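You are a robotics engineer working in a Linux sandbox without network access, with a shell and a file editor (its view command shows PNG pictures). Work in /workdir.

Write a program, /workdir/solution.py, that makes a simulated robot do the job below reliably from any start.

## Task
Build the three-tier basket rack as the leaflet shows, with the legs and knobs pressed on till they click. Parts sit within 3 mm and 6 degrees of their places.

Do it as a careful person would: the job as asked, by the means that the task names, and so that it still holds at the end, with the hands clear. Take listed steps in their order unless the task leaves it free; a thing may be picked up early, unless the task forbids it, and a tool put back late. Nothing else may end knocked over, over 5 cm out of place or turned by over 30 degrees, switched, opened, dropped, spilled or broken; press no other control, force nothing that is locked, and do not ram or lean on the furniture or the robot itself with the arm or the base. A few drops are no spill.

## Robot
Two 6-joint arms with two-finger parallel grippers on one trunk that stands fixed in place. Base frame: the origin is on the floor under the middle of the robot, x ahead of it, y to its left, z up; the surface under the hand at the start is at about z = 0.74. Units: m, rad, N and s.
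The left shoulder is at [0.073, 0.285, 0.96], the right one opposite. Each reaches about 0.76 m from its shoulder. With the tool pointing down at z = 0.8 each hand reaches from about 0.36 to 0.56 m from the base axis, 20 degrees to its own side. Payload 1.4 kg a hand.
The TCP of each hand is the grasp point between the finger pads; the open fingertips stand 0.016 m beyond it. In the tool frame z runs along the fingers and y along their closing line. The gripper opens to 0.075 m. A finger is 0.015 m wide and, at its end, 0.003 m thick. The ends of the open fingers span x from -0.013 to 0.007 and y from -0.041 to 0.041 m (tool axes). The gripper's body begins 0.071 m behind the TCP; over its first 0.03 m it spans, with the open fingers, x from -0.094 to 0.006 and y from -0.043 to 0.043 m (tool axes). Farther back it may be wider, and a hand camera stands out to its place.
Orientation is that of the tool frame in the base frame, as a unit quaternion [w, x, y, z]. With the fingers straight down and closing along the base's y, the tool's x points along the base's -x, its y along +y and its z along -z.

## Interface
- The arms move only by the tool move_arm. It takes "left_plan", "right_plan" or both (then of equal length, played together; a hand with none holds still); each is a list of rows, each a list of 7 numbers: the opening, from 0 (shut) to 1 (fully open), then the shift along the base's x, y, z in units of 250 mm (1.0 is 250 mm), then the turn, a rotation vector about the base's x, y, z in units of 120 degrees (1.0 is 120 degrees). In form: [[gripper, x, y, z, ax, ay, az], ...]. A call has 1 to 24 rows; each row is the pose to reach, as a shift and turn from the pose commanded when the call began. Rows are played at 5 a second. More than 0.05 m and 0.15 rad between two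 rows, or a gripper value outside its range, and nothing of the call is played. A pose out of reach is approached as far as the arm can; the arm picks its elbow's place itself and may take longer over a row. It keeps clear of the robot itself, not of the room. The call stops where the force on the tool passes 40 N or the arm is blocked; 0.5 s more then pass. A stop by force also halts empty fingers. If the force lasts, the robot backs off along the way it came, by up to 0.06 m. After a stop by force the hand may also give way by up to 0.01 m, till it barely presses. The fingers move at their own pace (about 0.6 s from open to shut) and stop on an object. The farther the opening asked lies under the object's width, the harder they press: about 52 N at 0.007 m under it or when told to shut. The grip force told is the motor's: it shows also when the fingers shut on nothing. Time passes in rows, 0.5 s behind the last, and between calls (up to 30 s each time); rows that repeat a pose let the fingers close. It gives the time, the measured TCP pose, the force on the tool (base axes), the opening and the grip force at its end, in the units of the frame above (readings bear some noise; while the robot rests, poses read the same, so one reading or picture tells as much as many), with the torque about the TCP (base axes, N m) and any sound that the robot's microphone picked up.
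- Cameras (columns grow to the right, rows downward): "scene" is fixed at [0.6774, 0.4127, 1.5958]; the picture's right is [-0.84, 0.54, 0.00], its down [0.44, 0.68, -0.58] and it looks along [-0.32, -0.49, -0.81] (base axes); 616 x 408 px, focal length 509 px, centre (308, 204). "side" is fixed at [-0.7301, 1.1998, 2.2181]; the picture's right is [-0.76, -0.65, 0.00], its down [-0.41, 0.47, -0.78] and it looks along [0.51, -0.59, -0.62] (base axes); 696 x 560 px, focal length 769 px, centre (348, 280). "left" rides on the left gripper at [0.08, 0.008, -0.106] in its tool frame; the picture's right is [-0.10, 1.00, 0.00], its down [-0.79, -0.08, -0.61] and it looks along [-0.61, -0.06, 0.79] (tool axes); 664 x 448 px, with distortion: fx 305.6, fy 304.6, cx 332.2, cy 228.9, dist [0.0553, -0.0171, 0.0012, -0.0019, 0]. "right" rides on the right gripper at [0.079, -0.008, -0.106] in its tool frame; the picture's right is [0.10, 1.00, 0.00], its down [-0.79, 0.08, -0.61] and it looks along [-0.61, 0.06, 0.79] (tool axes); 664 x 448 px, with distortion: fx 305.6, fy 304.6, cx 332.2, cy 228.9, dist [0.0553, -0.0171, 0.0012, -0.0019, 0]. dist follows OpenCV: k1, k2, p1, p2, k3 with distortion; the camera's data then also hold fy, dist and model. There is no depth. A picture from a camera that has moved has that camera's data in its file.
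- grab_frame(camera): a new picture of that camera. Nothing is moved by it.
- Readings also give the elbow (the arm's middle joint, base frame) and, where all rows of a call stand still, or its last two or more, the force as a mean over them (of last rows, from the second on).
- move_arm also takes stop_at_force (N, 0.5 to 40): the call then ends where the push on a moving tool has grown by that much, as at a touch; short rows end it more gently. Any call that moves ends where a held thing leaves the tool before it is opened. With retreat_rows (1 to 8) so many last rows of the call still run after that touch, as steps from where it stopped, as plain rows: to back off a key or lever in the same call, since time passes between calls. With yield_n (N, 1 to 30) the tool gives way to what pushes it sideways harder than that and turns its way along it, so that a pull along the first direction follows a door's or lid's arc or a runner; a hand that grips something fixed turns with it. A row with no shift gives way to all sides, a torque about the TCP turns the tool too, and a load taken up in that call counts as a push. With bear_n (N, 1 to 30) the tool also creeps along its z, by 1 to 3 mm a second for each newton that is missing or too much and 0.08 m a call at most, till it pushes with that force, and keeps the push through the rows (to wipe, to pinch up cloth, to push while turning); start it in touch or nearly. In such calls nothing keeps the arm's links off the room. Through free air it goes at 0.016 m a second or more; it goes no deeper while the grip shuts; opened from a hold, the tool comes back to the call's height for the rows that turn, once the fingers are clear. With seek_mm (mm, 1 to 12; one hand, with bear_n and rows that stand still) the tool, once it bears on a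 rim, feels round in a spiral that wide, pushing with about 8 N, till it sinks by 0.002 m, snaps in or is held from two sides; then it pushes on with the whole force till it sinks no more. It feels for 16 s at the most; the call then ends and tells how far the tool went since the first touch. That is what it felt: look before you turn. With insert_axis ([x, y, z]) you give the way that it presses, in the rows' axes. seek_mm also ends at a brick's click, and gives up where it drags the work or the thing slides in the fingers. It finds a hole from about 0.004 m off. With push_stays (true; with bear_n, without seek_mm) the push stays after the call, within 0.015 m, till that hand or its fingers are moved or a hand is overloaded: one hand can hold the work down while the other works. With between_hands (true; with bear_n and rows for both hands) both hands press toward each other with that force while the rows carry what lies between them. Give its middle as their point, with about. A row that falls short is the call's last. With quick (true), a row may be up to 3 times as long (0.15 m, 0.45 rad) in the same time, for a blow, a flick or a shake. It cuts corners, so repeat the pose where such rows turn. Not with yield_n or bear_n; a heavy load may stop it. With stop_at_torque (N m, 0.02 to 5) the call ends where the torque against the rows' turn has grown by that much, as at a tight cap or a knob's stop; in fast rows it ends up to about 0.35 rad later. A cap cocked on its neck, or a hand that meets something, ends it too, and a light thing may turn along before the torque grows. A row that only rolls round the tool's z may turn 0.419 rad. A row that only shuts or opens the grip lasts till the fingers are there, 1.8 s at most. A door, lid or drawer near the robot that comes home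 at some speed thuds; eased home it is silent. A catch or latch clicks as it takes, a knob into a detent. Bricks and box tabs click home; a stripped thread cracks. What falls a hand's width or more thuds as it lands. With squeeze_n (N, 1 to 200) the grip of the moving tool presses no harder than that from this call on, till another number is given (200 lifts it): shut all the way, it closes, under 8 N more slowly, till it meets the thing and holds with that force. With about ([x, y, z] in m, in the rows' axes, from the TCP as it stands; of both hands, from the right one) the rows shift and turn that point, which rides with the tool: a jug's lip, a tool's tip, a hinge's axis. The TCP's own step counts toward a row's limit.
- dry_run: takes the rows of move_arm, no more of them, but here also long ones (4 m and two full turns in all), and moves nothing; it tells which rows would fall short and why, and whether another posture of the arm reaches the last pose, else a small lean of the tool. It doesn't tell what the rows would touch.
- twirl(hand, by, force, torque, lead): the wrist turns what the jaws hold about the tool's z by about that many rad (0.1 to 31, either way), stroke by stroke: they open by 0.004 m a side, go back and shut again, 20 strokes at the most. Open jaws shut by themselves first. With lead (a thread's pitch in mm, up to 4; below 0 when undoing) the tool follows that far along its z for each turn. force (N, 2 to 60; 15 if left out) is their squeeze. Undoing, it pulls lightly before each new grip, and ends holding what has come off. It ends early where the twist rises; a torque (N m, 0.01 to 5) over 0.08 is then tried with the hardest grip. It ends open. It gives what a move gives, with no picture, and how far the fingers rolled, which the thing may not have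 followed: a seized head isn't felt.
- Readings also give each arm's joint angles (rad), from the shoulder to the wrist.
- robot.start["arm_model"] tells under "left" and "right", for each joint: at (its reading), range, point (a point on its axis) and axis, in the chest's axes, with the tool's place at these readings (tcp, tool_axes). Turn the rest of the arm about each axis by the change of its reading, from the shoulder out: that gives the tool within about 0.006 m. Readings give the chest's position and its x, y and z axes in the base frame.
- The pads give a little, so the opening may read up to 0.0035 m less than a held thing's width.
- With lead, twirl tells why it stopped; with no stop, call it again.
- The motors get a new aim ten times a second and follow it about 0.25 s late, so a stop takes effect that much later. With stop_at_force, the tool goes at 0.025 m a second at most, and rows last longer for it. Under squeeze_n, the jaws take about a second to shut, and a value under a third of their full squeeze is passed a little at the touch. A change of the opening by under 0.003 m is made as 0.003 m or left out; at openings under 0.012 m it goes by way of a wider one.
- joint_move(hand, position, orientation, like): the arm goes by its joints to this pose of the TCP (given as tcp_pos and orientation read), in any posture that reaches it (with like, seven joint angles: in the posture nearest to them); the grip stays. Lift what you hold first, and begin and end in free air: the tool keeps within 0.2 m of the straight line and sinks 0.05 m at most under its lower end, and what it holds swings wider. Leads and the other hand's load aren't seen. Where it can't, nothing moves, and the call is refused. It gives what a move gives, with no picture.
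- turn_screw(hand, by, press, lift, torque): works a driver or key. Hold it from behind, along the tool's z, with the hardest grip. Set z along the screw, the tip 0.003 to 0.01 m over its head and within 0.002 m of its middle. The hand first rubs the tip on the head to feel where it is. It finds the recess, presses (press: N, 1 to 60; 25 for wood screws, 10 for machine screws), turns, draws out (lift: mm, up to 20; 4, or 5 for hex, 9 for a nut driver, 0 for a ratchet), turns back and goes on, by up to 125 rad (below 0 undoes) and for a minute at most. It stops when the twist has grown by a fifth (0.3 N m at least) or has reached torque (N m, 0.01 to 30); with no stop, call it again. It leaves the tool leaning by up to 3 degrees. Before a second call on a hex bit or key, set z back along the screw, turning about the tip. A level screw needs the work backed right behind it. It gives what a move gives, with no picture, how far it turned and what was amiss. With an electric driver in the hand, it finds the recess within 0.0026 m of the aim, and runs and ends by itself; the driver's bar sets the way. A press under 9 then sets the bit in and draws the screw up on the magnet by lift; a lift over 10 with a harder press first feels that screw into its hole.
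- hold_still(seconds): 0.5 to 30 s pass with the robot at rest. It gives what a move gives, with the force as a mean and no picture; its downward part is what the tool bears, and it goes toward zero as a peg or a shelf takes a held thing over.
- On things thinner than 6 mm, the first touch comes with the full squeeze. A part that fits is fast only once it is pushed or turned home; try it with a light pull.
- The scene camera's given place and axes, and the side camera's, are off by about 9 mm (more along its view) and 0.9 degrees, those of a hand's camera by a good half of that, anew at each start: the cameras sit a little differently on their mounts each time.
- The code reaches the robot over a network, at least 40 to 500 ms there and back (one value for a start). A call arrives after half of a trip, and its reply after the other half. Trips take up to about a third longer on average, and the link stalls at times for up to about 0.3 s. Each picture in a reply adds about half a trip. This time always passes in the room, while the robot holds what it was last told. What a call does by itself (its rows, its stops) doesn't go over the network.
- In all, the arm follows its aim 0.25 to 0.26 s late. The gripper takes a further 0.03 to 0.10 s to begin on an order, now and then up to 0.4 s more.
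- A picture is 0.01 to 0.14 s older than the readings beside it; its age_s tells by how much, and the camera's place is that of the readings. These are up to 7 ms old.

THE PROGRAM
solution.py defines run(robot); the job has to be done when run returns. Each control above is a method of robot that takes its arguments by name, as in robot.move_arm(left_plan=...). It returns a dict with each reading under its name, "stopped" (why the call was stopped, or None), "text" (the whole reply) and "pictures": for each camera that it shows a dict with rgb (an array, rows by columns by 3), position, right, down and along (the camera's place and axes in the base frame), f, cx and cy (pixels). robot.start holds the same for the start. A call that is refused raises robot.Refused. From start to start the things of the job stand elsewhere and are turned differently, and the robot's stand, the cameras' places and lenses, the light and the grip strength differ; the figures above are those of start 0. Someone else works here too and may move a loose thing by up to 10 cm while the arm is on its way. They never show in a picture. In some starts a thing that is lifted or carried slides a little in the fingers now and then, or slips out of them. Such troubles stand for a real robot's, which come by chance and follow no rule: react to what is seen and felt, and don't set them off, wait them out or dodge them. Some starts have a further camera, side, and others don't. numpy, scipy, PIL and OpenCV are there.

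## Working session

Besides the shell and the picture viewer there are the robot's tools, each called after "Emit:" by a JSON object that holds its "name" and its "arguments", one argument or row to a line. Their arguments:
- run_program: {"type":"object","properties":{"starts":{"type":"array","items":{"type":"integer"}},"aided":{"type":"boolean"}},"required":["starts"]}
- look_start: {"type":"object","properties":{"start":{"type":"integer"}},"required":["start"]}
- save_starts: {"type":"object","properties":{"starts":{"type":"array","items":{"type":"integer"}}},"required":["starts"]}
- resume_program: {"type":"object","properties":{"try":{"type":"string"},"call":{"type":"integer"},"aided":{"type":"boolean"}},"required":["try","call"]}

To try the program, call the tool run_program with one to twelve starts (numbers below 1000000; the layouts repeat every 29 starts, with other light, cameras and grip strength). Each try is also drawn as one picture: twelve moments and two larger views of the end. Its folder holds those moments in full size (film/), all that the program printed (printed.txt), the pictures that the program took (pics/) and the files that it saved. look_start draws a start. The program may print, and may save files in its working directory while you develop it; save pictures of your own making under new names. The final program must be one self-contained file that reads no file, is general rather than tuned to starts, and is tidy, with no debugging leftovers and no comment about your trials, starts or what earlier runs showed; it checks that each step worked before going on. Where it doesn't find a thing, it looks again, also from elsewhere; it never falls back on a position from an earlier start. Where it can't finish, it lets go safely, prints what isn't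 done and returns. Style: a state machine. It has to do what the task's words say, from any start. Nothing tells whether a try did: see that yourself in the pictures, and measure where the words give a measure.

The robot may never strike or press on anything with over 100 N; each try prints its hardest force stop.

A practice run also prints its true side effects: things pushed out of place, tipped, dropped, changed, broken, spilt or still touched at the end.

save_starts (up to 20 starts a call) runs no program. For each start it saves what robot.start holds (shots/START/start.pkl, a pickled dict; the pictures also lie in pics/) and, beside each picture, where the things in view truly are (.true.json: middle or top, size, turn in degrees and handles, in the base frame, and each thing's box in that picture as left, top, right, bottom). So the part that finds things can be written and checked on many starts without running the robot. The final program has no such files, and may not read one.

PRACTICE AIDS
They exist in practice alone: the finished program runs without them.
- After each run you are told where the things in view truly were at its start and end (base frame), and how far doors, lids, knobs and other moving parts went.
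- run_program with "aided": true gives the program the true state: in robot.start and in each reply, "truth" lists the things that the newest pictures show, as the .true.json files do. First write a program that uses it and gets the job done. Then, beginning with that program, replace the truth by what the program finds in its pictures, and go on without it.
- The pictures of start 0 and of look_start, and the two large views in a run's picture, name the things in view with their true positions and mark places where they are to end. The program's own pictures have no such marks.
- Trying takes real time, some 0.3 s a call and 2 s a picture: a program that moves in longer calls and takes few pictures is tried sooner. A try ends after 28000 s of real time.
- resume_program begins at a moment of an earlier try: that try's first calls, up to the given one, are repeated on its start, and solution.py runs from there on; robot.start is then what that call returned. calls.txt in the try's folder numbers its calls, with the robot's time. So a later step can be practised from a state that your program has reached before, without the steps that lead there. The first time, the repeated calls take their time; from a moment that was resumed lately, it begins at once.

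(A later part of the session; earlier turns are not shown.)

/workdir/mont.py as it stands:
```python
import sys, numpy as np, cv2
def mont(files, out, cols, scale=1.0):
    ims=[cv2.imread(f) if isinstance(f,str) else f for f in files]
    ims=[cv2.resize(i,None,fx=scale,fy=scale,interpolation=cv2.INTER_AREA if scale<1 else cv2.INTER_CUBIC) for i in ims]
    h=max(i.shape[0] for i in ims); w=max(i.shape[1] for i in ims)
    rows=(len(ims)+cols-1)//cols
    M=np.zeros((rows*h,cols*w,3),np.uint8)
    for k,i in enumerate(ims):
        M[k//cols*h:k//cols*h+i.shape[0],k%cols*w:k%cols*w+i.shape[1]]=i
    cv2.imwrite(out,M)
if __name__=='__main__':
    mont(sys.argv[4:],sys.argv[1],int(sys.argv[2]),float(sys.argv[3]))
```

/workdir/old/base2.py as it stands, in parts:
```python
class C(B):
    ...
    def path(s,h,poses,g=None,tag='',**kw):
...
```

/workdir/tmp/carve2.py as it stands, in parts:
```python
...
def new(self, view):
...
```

View /workdir/tmp/a.png

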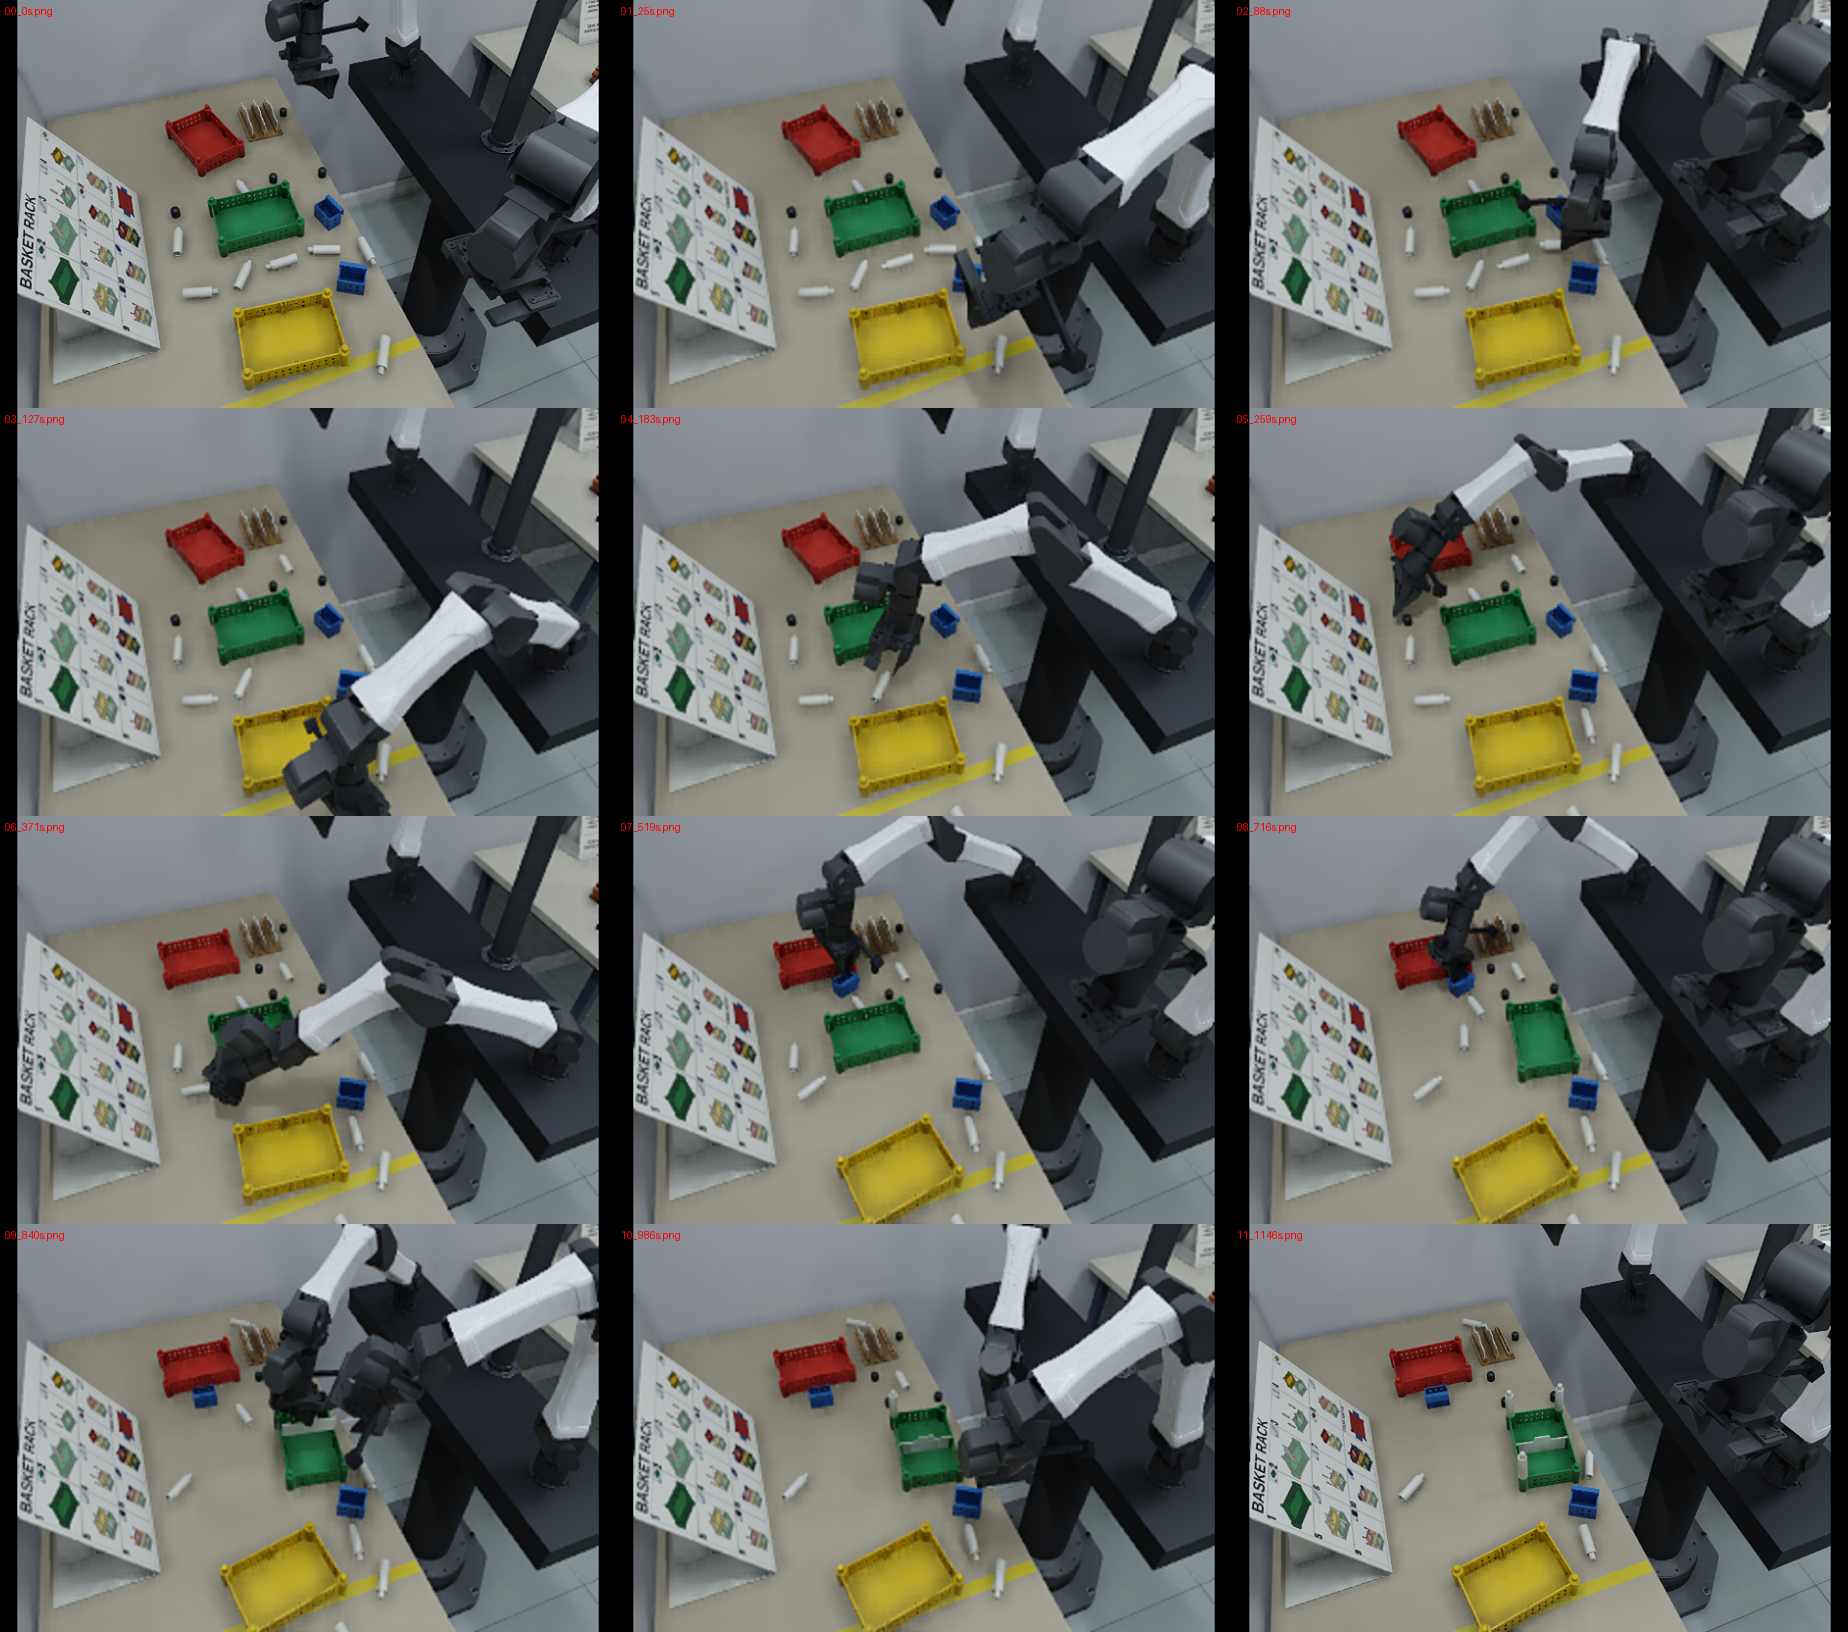

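```bash
cd /workdir && cat > tmp/p.py <<'E'
import sys,glob,os
from PIL import Image, ImageDraw
run=sys.argv[1]; a,b=int(sys.argv[2]),int(sys.argv[3])
fs=[f for f in sorted(glob.glob(f'runs/{run}/pics/*.png')) if a<=int(os.path.basename(f).split('_')[0])<=b]
n=len(fs); C=4 if n>6 else 3 if n>4 else 2
W,H=(498,336) if C==4 else (664,448)
im=Image.new('RGB',(W*C,H*((n+C-1)//C)))
for i,f in enumerate(fs):
    p=Image.open(f).convert('RGB').resize((W,H))
    ImageDraw.Draw(p).text((5,5),os.path.basename(f),fill=(255,0,0))
    im.paste(p,((i%C)*W,(i//C)*H))
im.save('tmp/a.png')
E
python3 tmp/p.py 035_start197 405 472; sed -n 355,396p runs/035_start197/calls.txt | tr '\n' ';'
```

```text
355 868.9 s move_arm;356 869.1 s grab_frame;357 870.5 s move_arm;358 872.2 s move_arm;359 872.4 s grab_frame;360 874.1 s move_arm;361 879.6 s move_arm;362 880.9 s move_arm;363 881.0 s grab_frame;364 887.7 s move_arm;365 887.9 s grab_frame;366 895.6 s move_arm;367 896.9 s move_arm;368 902.0 s move_arm;369 902.1 s grab_frame;370 905.4 s move_arm;371 906.7 s move_arm;372 908.0 s move_arm;373 912.7 s move_arm;374 917.8 s move_arm;375 918.0 s grab_frame;376 920.9 s move_arm;377 921.0 s grab_frame;378 923.5 s move_arm;379 926.2 s move_arm;380 926.4 s grab_frame;381 930.4 s move_arm;382 931.7 s move_arm;383 933.5 s move_arm;384 935.1 s move_arm;385 939.0 s move_arm;386 942.8 s move_arm;387 943.0 s grab_frame;388 947.3 s move_arm;389 951.6 s move_arm;390 951.7 s grab_frame;391 957.7 s move_arm;392 961.2 s move_arm;393 961.4 s grab_frame;394 965.2 s move_arm;395 966.5 s move_arm;396 967.9 s move_arm;
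```

View /workdir/tmp/a.png

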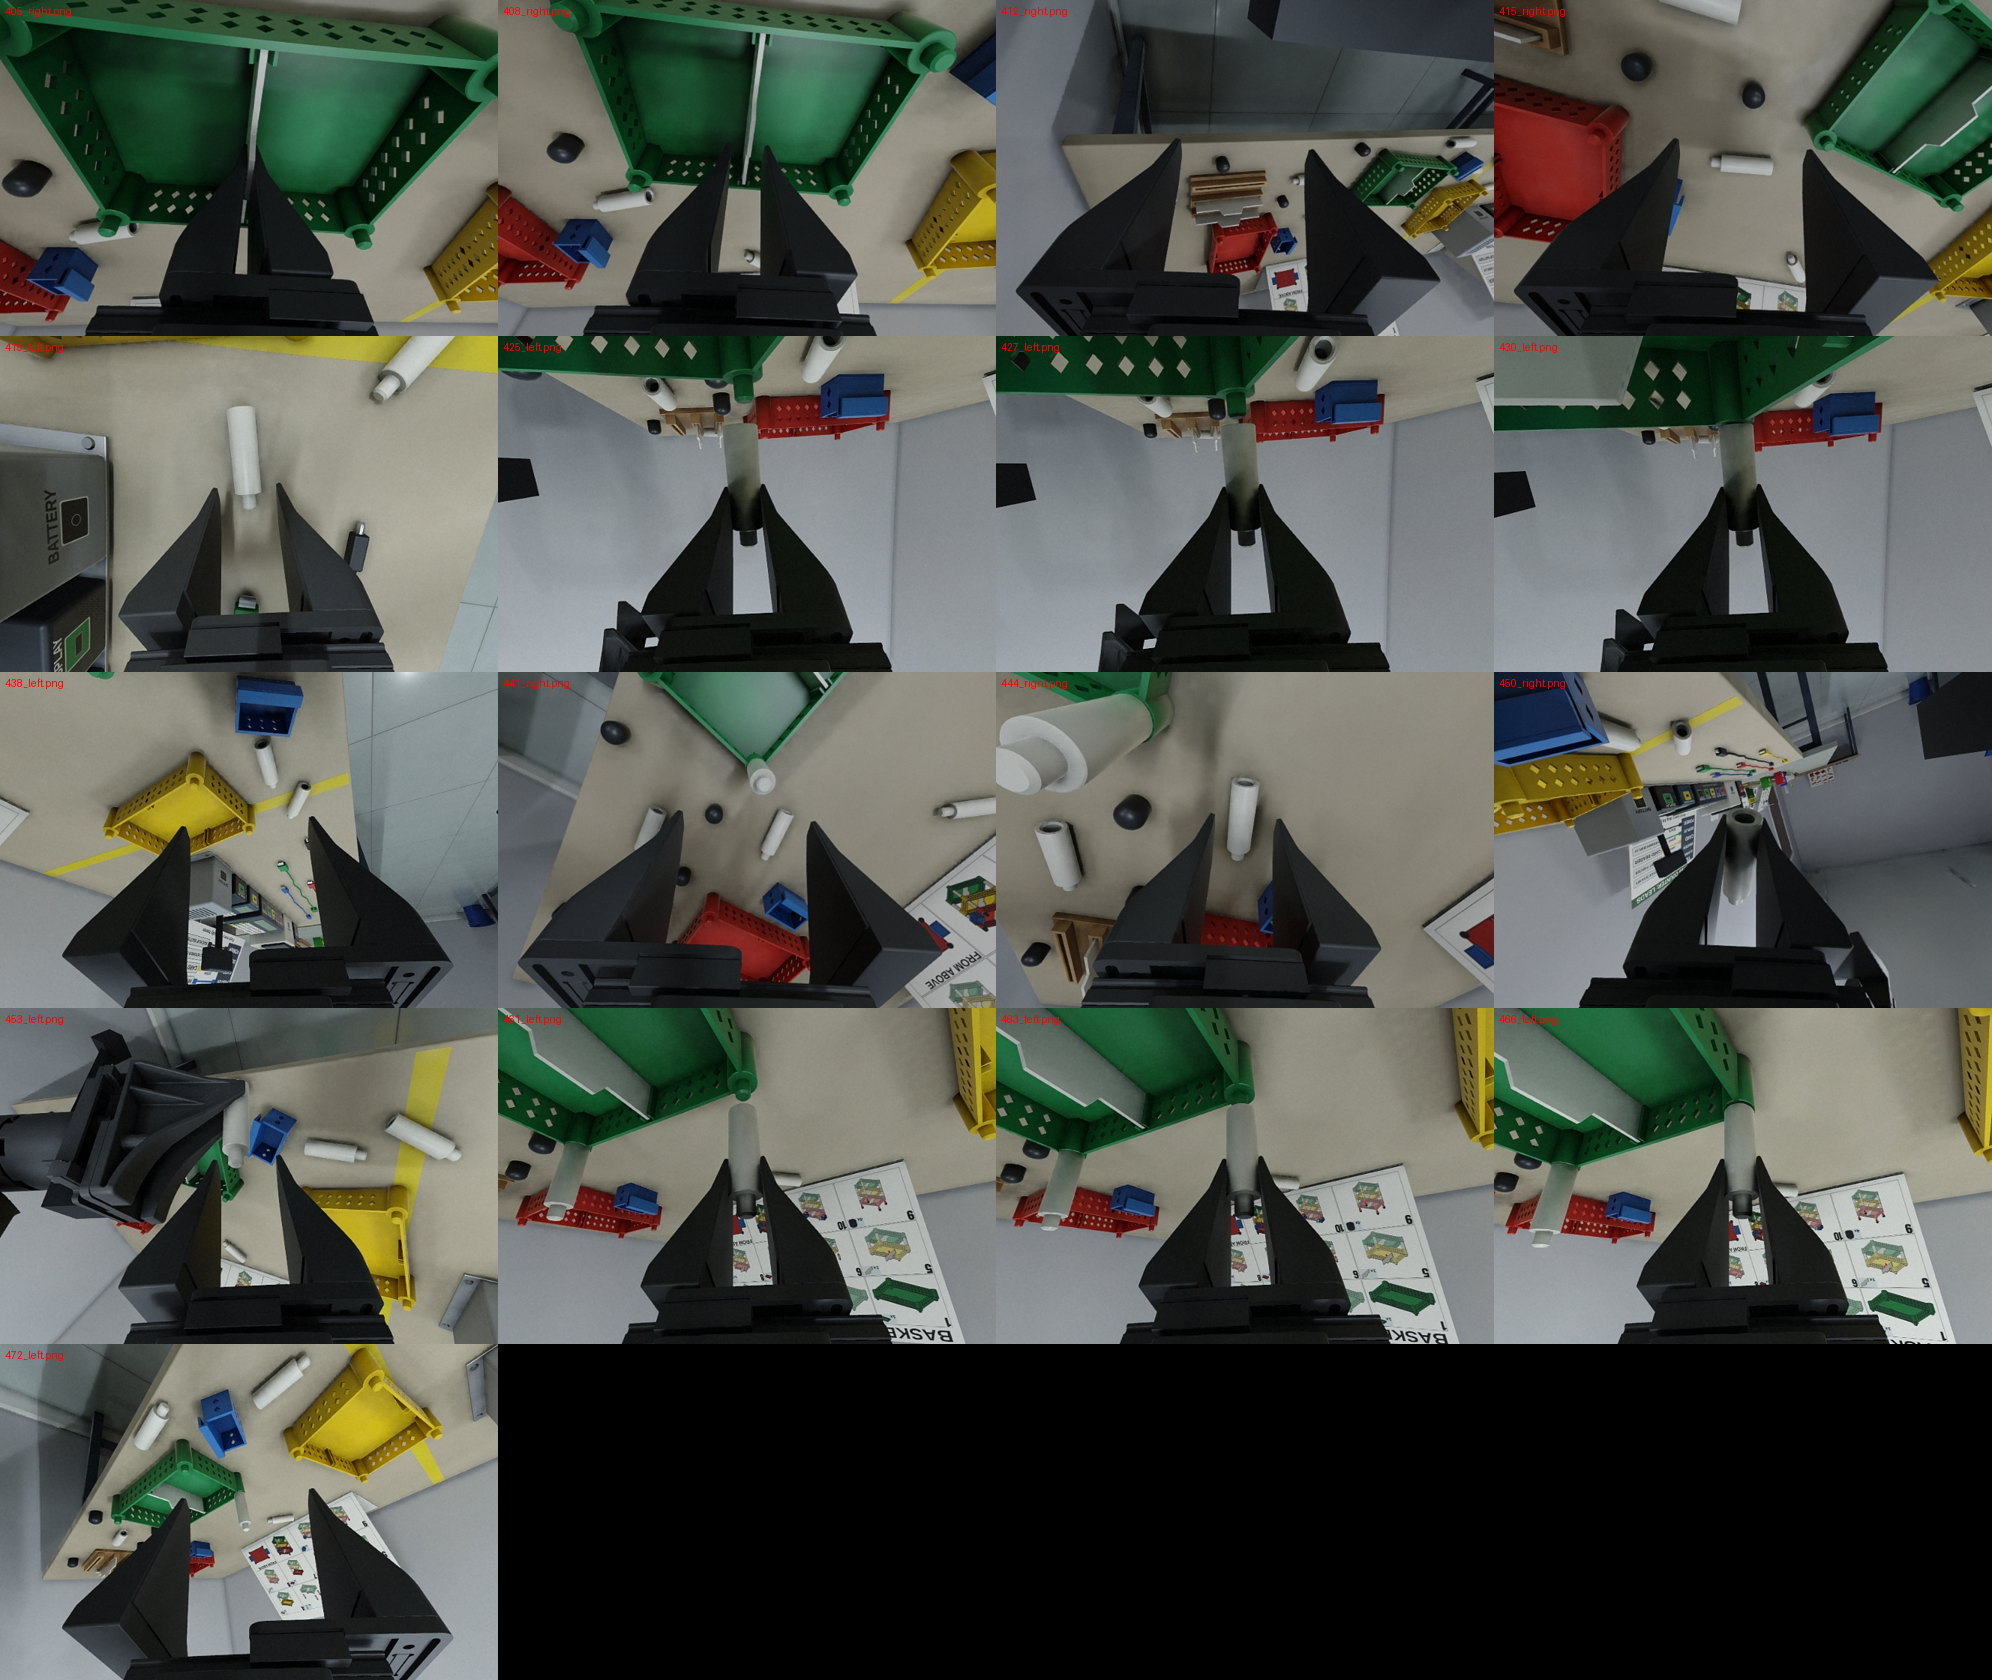

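```bash
cd /workdir && cat src/f_kinds.py && python3 tmp/p.py 035_start197 504 516 && cat dv.py
```

```text
# ---------------------------------------------------------------- what can be done with each kind of part

class Grasp:
    """A pinch: the tool's pose in the part's axes, the width between the pads, and how much it is disliked."""

    def __init__(self, tool, width, cost):
        self.tool, self.width, self.cost = tool, width, cost
        self.opening = min(width + 16 * MM, OPEN) * (width > 0)


class Kind:
    """A kind of part. It looks the same after `fold` turns about its z; `downs` are the sides that it can rest on;
    `pinches` are (point, closing direction, width, cost) in mm, the point being where the pads' middles go."""

    def __init__(self, name, shape, fold, downs, pinches=(), depths=(3,)):
        self.name, self.shape, self.fold = name, shape, fold
        self.spins = poses(np.zeros(3), turns(np.arange(fold) * 2 * math.pi / fold, 2))
        self.rests = [self.resting(turn_onto(unit(np.array(down, float) + [1e-9, 0, 0]), -EZ)) for down in downs]
        self.skin = self.thinned(shape.edges(np.array([1.0, 0.5, 0.2]))[0], shape.radius / 9)
        self.grasps = [grasp for pinch in pinches for grasp in self.around(*pinch, depths)]
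        self.tools = np.array([grasp.tool for grasp in self.grasps]).reshape(-1, 4, 4)
        self.costs = np.array([grasp.cost for grasp in self.grasps])

    def resting(self, axes):
        """The pose with these axes that touches the floor z = 0, its middle over the origin."""
        return pose(-(axes @ self.shape.middle) * [1, 1, 0] - (self.shape.corners @ axes[2]).min() * EZ, axes)

    @staticmethod
    def thinned(points, spacing):
        return points[np.unique((points / spacing).round(), axis=0, return_index=True)[1]]

    def around(self, point, closing, width, cost, depths):
        """The grasps of one pinch from all the directions in which the open hand is clear of the part."""
        grasps = []
        for flip in (1,) if self.fold > 2 else (1, -1):
            y = flip * np.array(closing, float)
            for angle in np.arange(0, 360, 9) * DEG:
                z = rot(y * angle) @ -EZ if abs(y[2]) < 0.5 else rot(y * angle) @ EX
                axes = np.stack([cross(y, z), y, z], 1)
                for depth in depths:
                    tool = pose((point - axes @ [-2.0, 0, depth]) * MM, axes)
                    grasp = Grasp(tool, width * MM, cost + 0.03 * max(depth, 0))
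                    tools = np.array([tool, tool @ pose(-0.012 * EZ), tool, tool])
                    openings = [grasp.opening, grasp.opening, grasp.width + 8 * MM, grasp.width + 3 * MM]
                    balls = gripper_balls(tools, np.array(openings))
                    room = self.shape.distance(balls.reshape(-1, 3)).reshape(4, -1) - HAND[:, 3]
                    if (room[:3].min() > 2.5 * MM and room[3].min() > 0.5 * MM
                            and room[0, HAND[:, 2] < -0.025].min() > 6 * MM):
                        grasps.append(grasp)
        return grasps

    def firm(self, grasp):
        """Whether enough of both pads bears on the part."""
        pad = np.array([(x, 0, z) for x in range(-14, 6, 2) for z in range(-12, 12, 2) if x > z - 17]) * MM
        pads = [apply(grasp.tool, pad + side * (grasp.width / 2 - MM) * EY) for side in (-1, 1)]
        return all((self.shape.distance(points) < 0).sum() >= 12 for points in pads)

    def level(self, place, like):
        """The pose, shifted and turned in the plane from like, that is nearest to place."""
        turn = rot(EZ * yaw_of(place @ inv(like)))
        shift = (apply(place, self.shape.middle) - apply(like, self.shape.middle)) * [1, 1, 0]
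        middle = apply(like, self.shape.middle)
        return pose(middle + shift - turn @ middle, turn) @ like

    def tipped(self, place):
        """Whether a pose is of any but the usual rest."""
        return abs(place[2, 2] - self.rests[0][2, 2]) > 0.1

    def alike(self, place, like):
        """Whether a fit that starts from either of two resting poses would end the same."""
        if self is LEG:
            return abs(place[:3, 2] @ like[:3, 2]) > 0.9
        way = gap(self.nearest_spin(place, like), like)
        return abs(way[2]) < MM and np.linalg.norm(way[3:]) < 0.45

    def nearest_spin(self, place, like):
        """The pose that looks the same as place and is turned least from like."""
        if self.fold > 2:
            return pose(place[:3, 3], turn_onto(like[:3, 2], place[:3, 2]) @ like[:3, :3])
        options = place @ self.spins
        return options[(options[:, :3, :3] * like[:3, :3]).sum((1, 2)).argmax()]


BASKET = Kind("basket", basket_shape(), 2, [-EZ, EZ],
              [((93, y, 30), EX, 3, 0.2 + abs(y) / 60) for y in (-30, 0, 30)]
              + [((x, 63, 30), EY, 3, abs(x) / 100) for x in (-58, -32, 32, 58)])
DIVIDER = Kind("divider", divider_shape(), 2, [EY],
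               [((0, 0, 34), EY, 3, 0), ((0, 0, 12), EY, 3, 0.5), ((0, 0, 23), EZ, 46, 1)]
               + [((42, 0, 17), EZ, 34, 1), ((42, 0, 23), EY, 3, 1), ((42, 0, 31), EY, 3, 1)], (3, 10.5))
LEG = Kind("leg", leg_shape(), 36, [EX, -EZ],
           [((0, 0, z), EY, 20, cost)
            for z, cost in ((6, 0.8), (11, 0.1), (19, 0), (30, 0), (41, 0), (50, 0), (55, 0.8))], (2, 7, 10.5))
KNOB = Kind("knob", knob_shape(), 36, [-EZ, EX, EZ], [((0, 0, z), EY, 21.6, 0) for z in (6, 10, 13)], (2, 6.5, 9.5))
CUP = Kind("cup", cup_shape(), 1, [-EZ, EX, -EX, -EY, (0, 26, -7), (0, -8, 33)],
           [((0, -2, 25), EX, 58, 0), ((0, -16.5, 26), EY, 3, 0.1), ((0, -2, 11), EX, 58, 0.3),
            ((0, 0, 12), EY, 36, 0.3)]
           + [((0, y, 30), EX, 58, 0.6) for y in (-10, 10)] + [((x, 3.55, 31), EY, 43.1, 0.6) for x in (-20, 0, 20)])
HOLDER = Kind("holder", holder_shape(), 2, [-EZ])
POSTS = np.array([(x, y, 41.5) for x in (-90, 90) for y in (-60, 60)]) * MM
POCKETS = np.array([(0, y, 8) for y in (-36, 0, 36)]) * MM
FLOOR = 5.9 * MM
TIERS = ("green", "yellow", "red")
KIT = {**{(BASKET, colour): 1 for colour in TIERS},
       (HOLDER, "wood"): 1, (CUP, "blue"): 2, (DIVIDER, "white"): 3, (LEG, "white"): 8, (KNOB, "black"): 4}


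class Part(Body):
    """A thing of the kit that has been found."""

    def __init__(self, kind, colour, place, parent=None):
        super().__init__(kind.shape, colour, place, parent)
        self.kind = kind
        self.built = False
        self.score = self.credits = 0.0
        self.moves = 0
        self.distance = 1.0
        self.contents = [Part(DIVIDER, "white", pose(pocket), self) for pocket in POCKETS if kind is HOLDER]

    def credit(self, score):
        self.credits += max(score - 0.7, 0)

    def trust(self):
        """How sure it is that the part is there, from all the pictures that bore it out."""
        return 9.0 if self.built else self.parent.trust() if isinstance(self.parent, Part) else self.credits

    def middle(self):
        return apply(self.world(), self.shape.middle)
import pickle,glob,time,os,sys
for f in sorted(glob.glob('/workdir/src/[a-w]_*.py'))+['/workdir/src/z_dev.py']: exec(compile(open(f).read(),f,'exec'))
sys.path.insert(0,'/workdir')
from mont import mont
def rundir(r): return sorted(glob.glob(f'/workdir/runs/{r}*'),key=len)[0]
def replies(r):
    out={}
    with open(rundir(r)+'/dev/replies.pk','rb') as f:
        while True:
            try: n,name,kw,rep=pickle.load(f)
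            except EOFError: return out
            out[n]=(name,kw,rep)
class Replay:
    def __init__(s,r):
        s.rep=replies(r); s.start=pickle.load(open(rundir(r)+'/dev/start.pk','rb')); s.Refused=Exception
    def __getattr__(s,name):
        def call(**kw):
            if DEV['calls'] not in s.rep: raise SystemExit('replay over')
            n,k,rep=s.rep[DEV['calls']]
            if n!=name or (name=='grab_frame' and k!=kw): raise SystemExit(f'replay diverged at {DEV["calls"]}: {n} vs {name}')
            return dict(rep,pictures={c:dict(p,rgb=cv2.imdecode(p['rgb'],1)) for c,p in rep['pictures'].items()})
        return call
def load(r,call,name='*'):
    os.makedirs('/workdir/tmp/d',exist_ok=True)
    f=sorted(glob.glob(rundir(r)+f'/dev/s{call:04d}_{name}.pk'),key=os.path.getmtime)[0]
    return restore(f,Recorder(Replay(r)))
def scatter(pts,xr,yr,title='',size=(330,230)):
    im=np.full((size[1],size[0],3),255,np.uint8); P=lambda x,y:(int((x-xr[0])/(xr[1]-xr[0])*size[0]),int((yr[1]-y)/(yr[1]-yr[0])*size[1]))
    for y in np.linspace(*yr,7)[1:-1]: cv2.line(im,P(xr[0],y),P(xr[1],y),(225,225,225),1); cv2.putText(im,f'{y:.3g}',P(xr[0],y),0,.35,(0,0,0),1)
    for x in np.linspace(*xr,5)[1:-1]: cv2.putText(im,f'{x:.2g}',(P(x,0)[0],size[1]-3),0,.35,(0,0,0),1)
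    C=dict(r=(0,0,255),b=(255,0,0),g=(0,160,0),y=(0,200,220),k=(0,0,0))
    for x,y,c,m in pts: cv2.drawMarker(im,P(x,y),C[c],cv2.MARKER_DIAMOND if m else cv2.MARKER_TILTED_CROSS,6,1)
    cv2.putText(im,title,(40,12),0,.4,(0,0,0),1); cv2.rectangle(im,(0,0),(size[0]-1,size[1]-1),(0,0,0),1); return im
def pic(r,call,R={}):
    if r not in R: R.clear(); R[r]=replies(r)
    return cv2.imdecode(list(R[r][call][2]['pictures'].values())[0]['rgb'],1)[...,::-1].copy()
def topmap(job,extra=(),k=5):
    W=job.world; h=np.logical_and.accumulate(W.unknown,2).sum(2)
    im=np.full(h.shape+(3,),255,np.uint8); im[W.cleanness<=0]=(200,230,255); im[h>0]=np.stack([200-h*9]*3,-1)[h>0]
    im=cv2.resize(im[::-1,::-1],None,fx=k,fy=k,interpolation=cv2.INTER_NEAREST)
    P=lambda p:np.stack([(BENCH_HIGH[1]-p[...,1])/CELL*k+k/2,(BENCH_HIGH[0]-p[...,0])/CELL*k+k/2],-1).astype(np.int32)
    C=dict(green=(0,160,0),yellow=(0,200,230),red=(0,0,220),blue=(255,0,0),white=(255,0,255),black=(0,0,0),wood=(40,90,150))
    for b in W.bodies(): cv2.polylines(im,[cv2.convexHull(P(apply(b.world(),b.shape.corners)))],True,C[b.colour],1)
    cv2.polylines(im,[cv2.convexHull(P(apply(job.foreman.site.world(),BASKET.shape.corners)))],True,(255,255,0),1)
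    for a in W.arms: cv2.circle(im,tuple(int(v) for v in P(a.foot)),int(.6/CELL*k),(200,200,0),1)
    cv2.line(im,tuple(int(v) for v in P(np.array([W.near,1]))),tuple(int(v) for v in P(np.array([W.near,-1]))),(0,128,0),1)
    for p in extra: cv2.circle(im,tuple(int(v) for v in P(np.asarray(p))),2,(0,0,255),-1)
    return im
import re
def events(pat,runs):
    out=[]
    for d in sorted(glob.glob(f'/workdir/runs/{runs}')):
        for l in open(d+'/log.txt'):
            if re.search(pat,l): out.append((os.path.basename(d),int(l[1:].split()[0]),l.strip()))
    return out
_RC={}
class CachedReplay(Replay):
    def __init__(s,r):
        if r not in _RC: _RC.clear(); _RC[r]=Replay(r)
        s.__dict__.update(_RC[r].__dict__)
def rerun(r,call,quiet=True):
    """run again the state that was active at this call; returns job, last view, exception"""
    fs=[f for f in sorted(glob.glob(rundir(r)+'/dev/s[0-9]*.pk'),key=lambda f:(os.path.basename(f)[:5],os.path.getmtime(f))) if int(os.path.basename(f)[1:5])<call]
    job,state=restore(fs[-1],Recorder(CachedReplay(r))); views=[]; look=job.rig.look
    def spy(arm):
        v=look(arm); v.fixed=v.world(); views.append(v); return v
    job.rig.look=spy; import io; DEV['log']=io.StringIO() if quiet else None; err=None
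    try: state()
    except (Trouble,SystemExit) as e: err=e
    job.text=DEV['log'].getvalue() if quiet else ''; DEV['log']=None
    return job,views,err
def crop(v,bodies,centre,others=(),half=60,size=200,text=''):
    u=v.project(apply(inv(v.world()),centre)); s=size/2/half
    M=np.array([[s,0,size/2-s*u[0]],[0,s,size/2-s*u[1]]]); im=cv2.warpAffine(v.rgb[...,::-1].astype(np.uint8),M,(size,size),flags=cv2.INTER_CUBIC)
    for b in bodies:
        for p in v.outline(b,list(others))[1][::2]: cv2.circle(im,tuple(int(x*16) for x in M@[*p,1]),9,(255,0,255),-1,cv2.LINE_AA,4)
    cv2.putText(im,text,(2,11),0,.38,(0,0,255),1,cv2.LINE_AA); return im
def sheet(ims,cols=6,path='/workdir/tmp/a.png'):
    ims=list(ims)+[np.zeros_like(ims[0])]*(-len(ims)%cols)
    cv2.imwrite(path,np.vstack([np.hstack(ims[k:k+cols]) for k in range(0,len(ims),cols)]))
```

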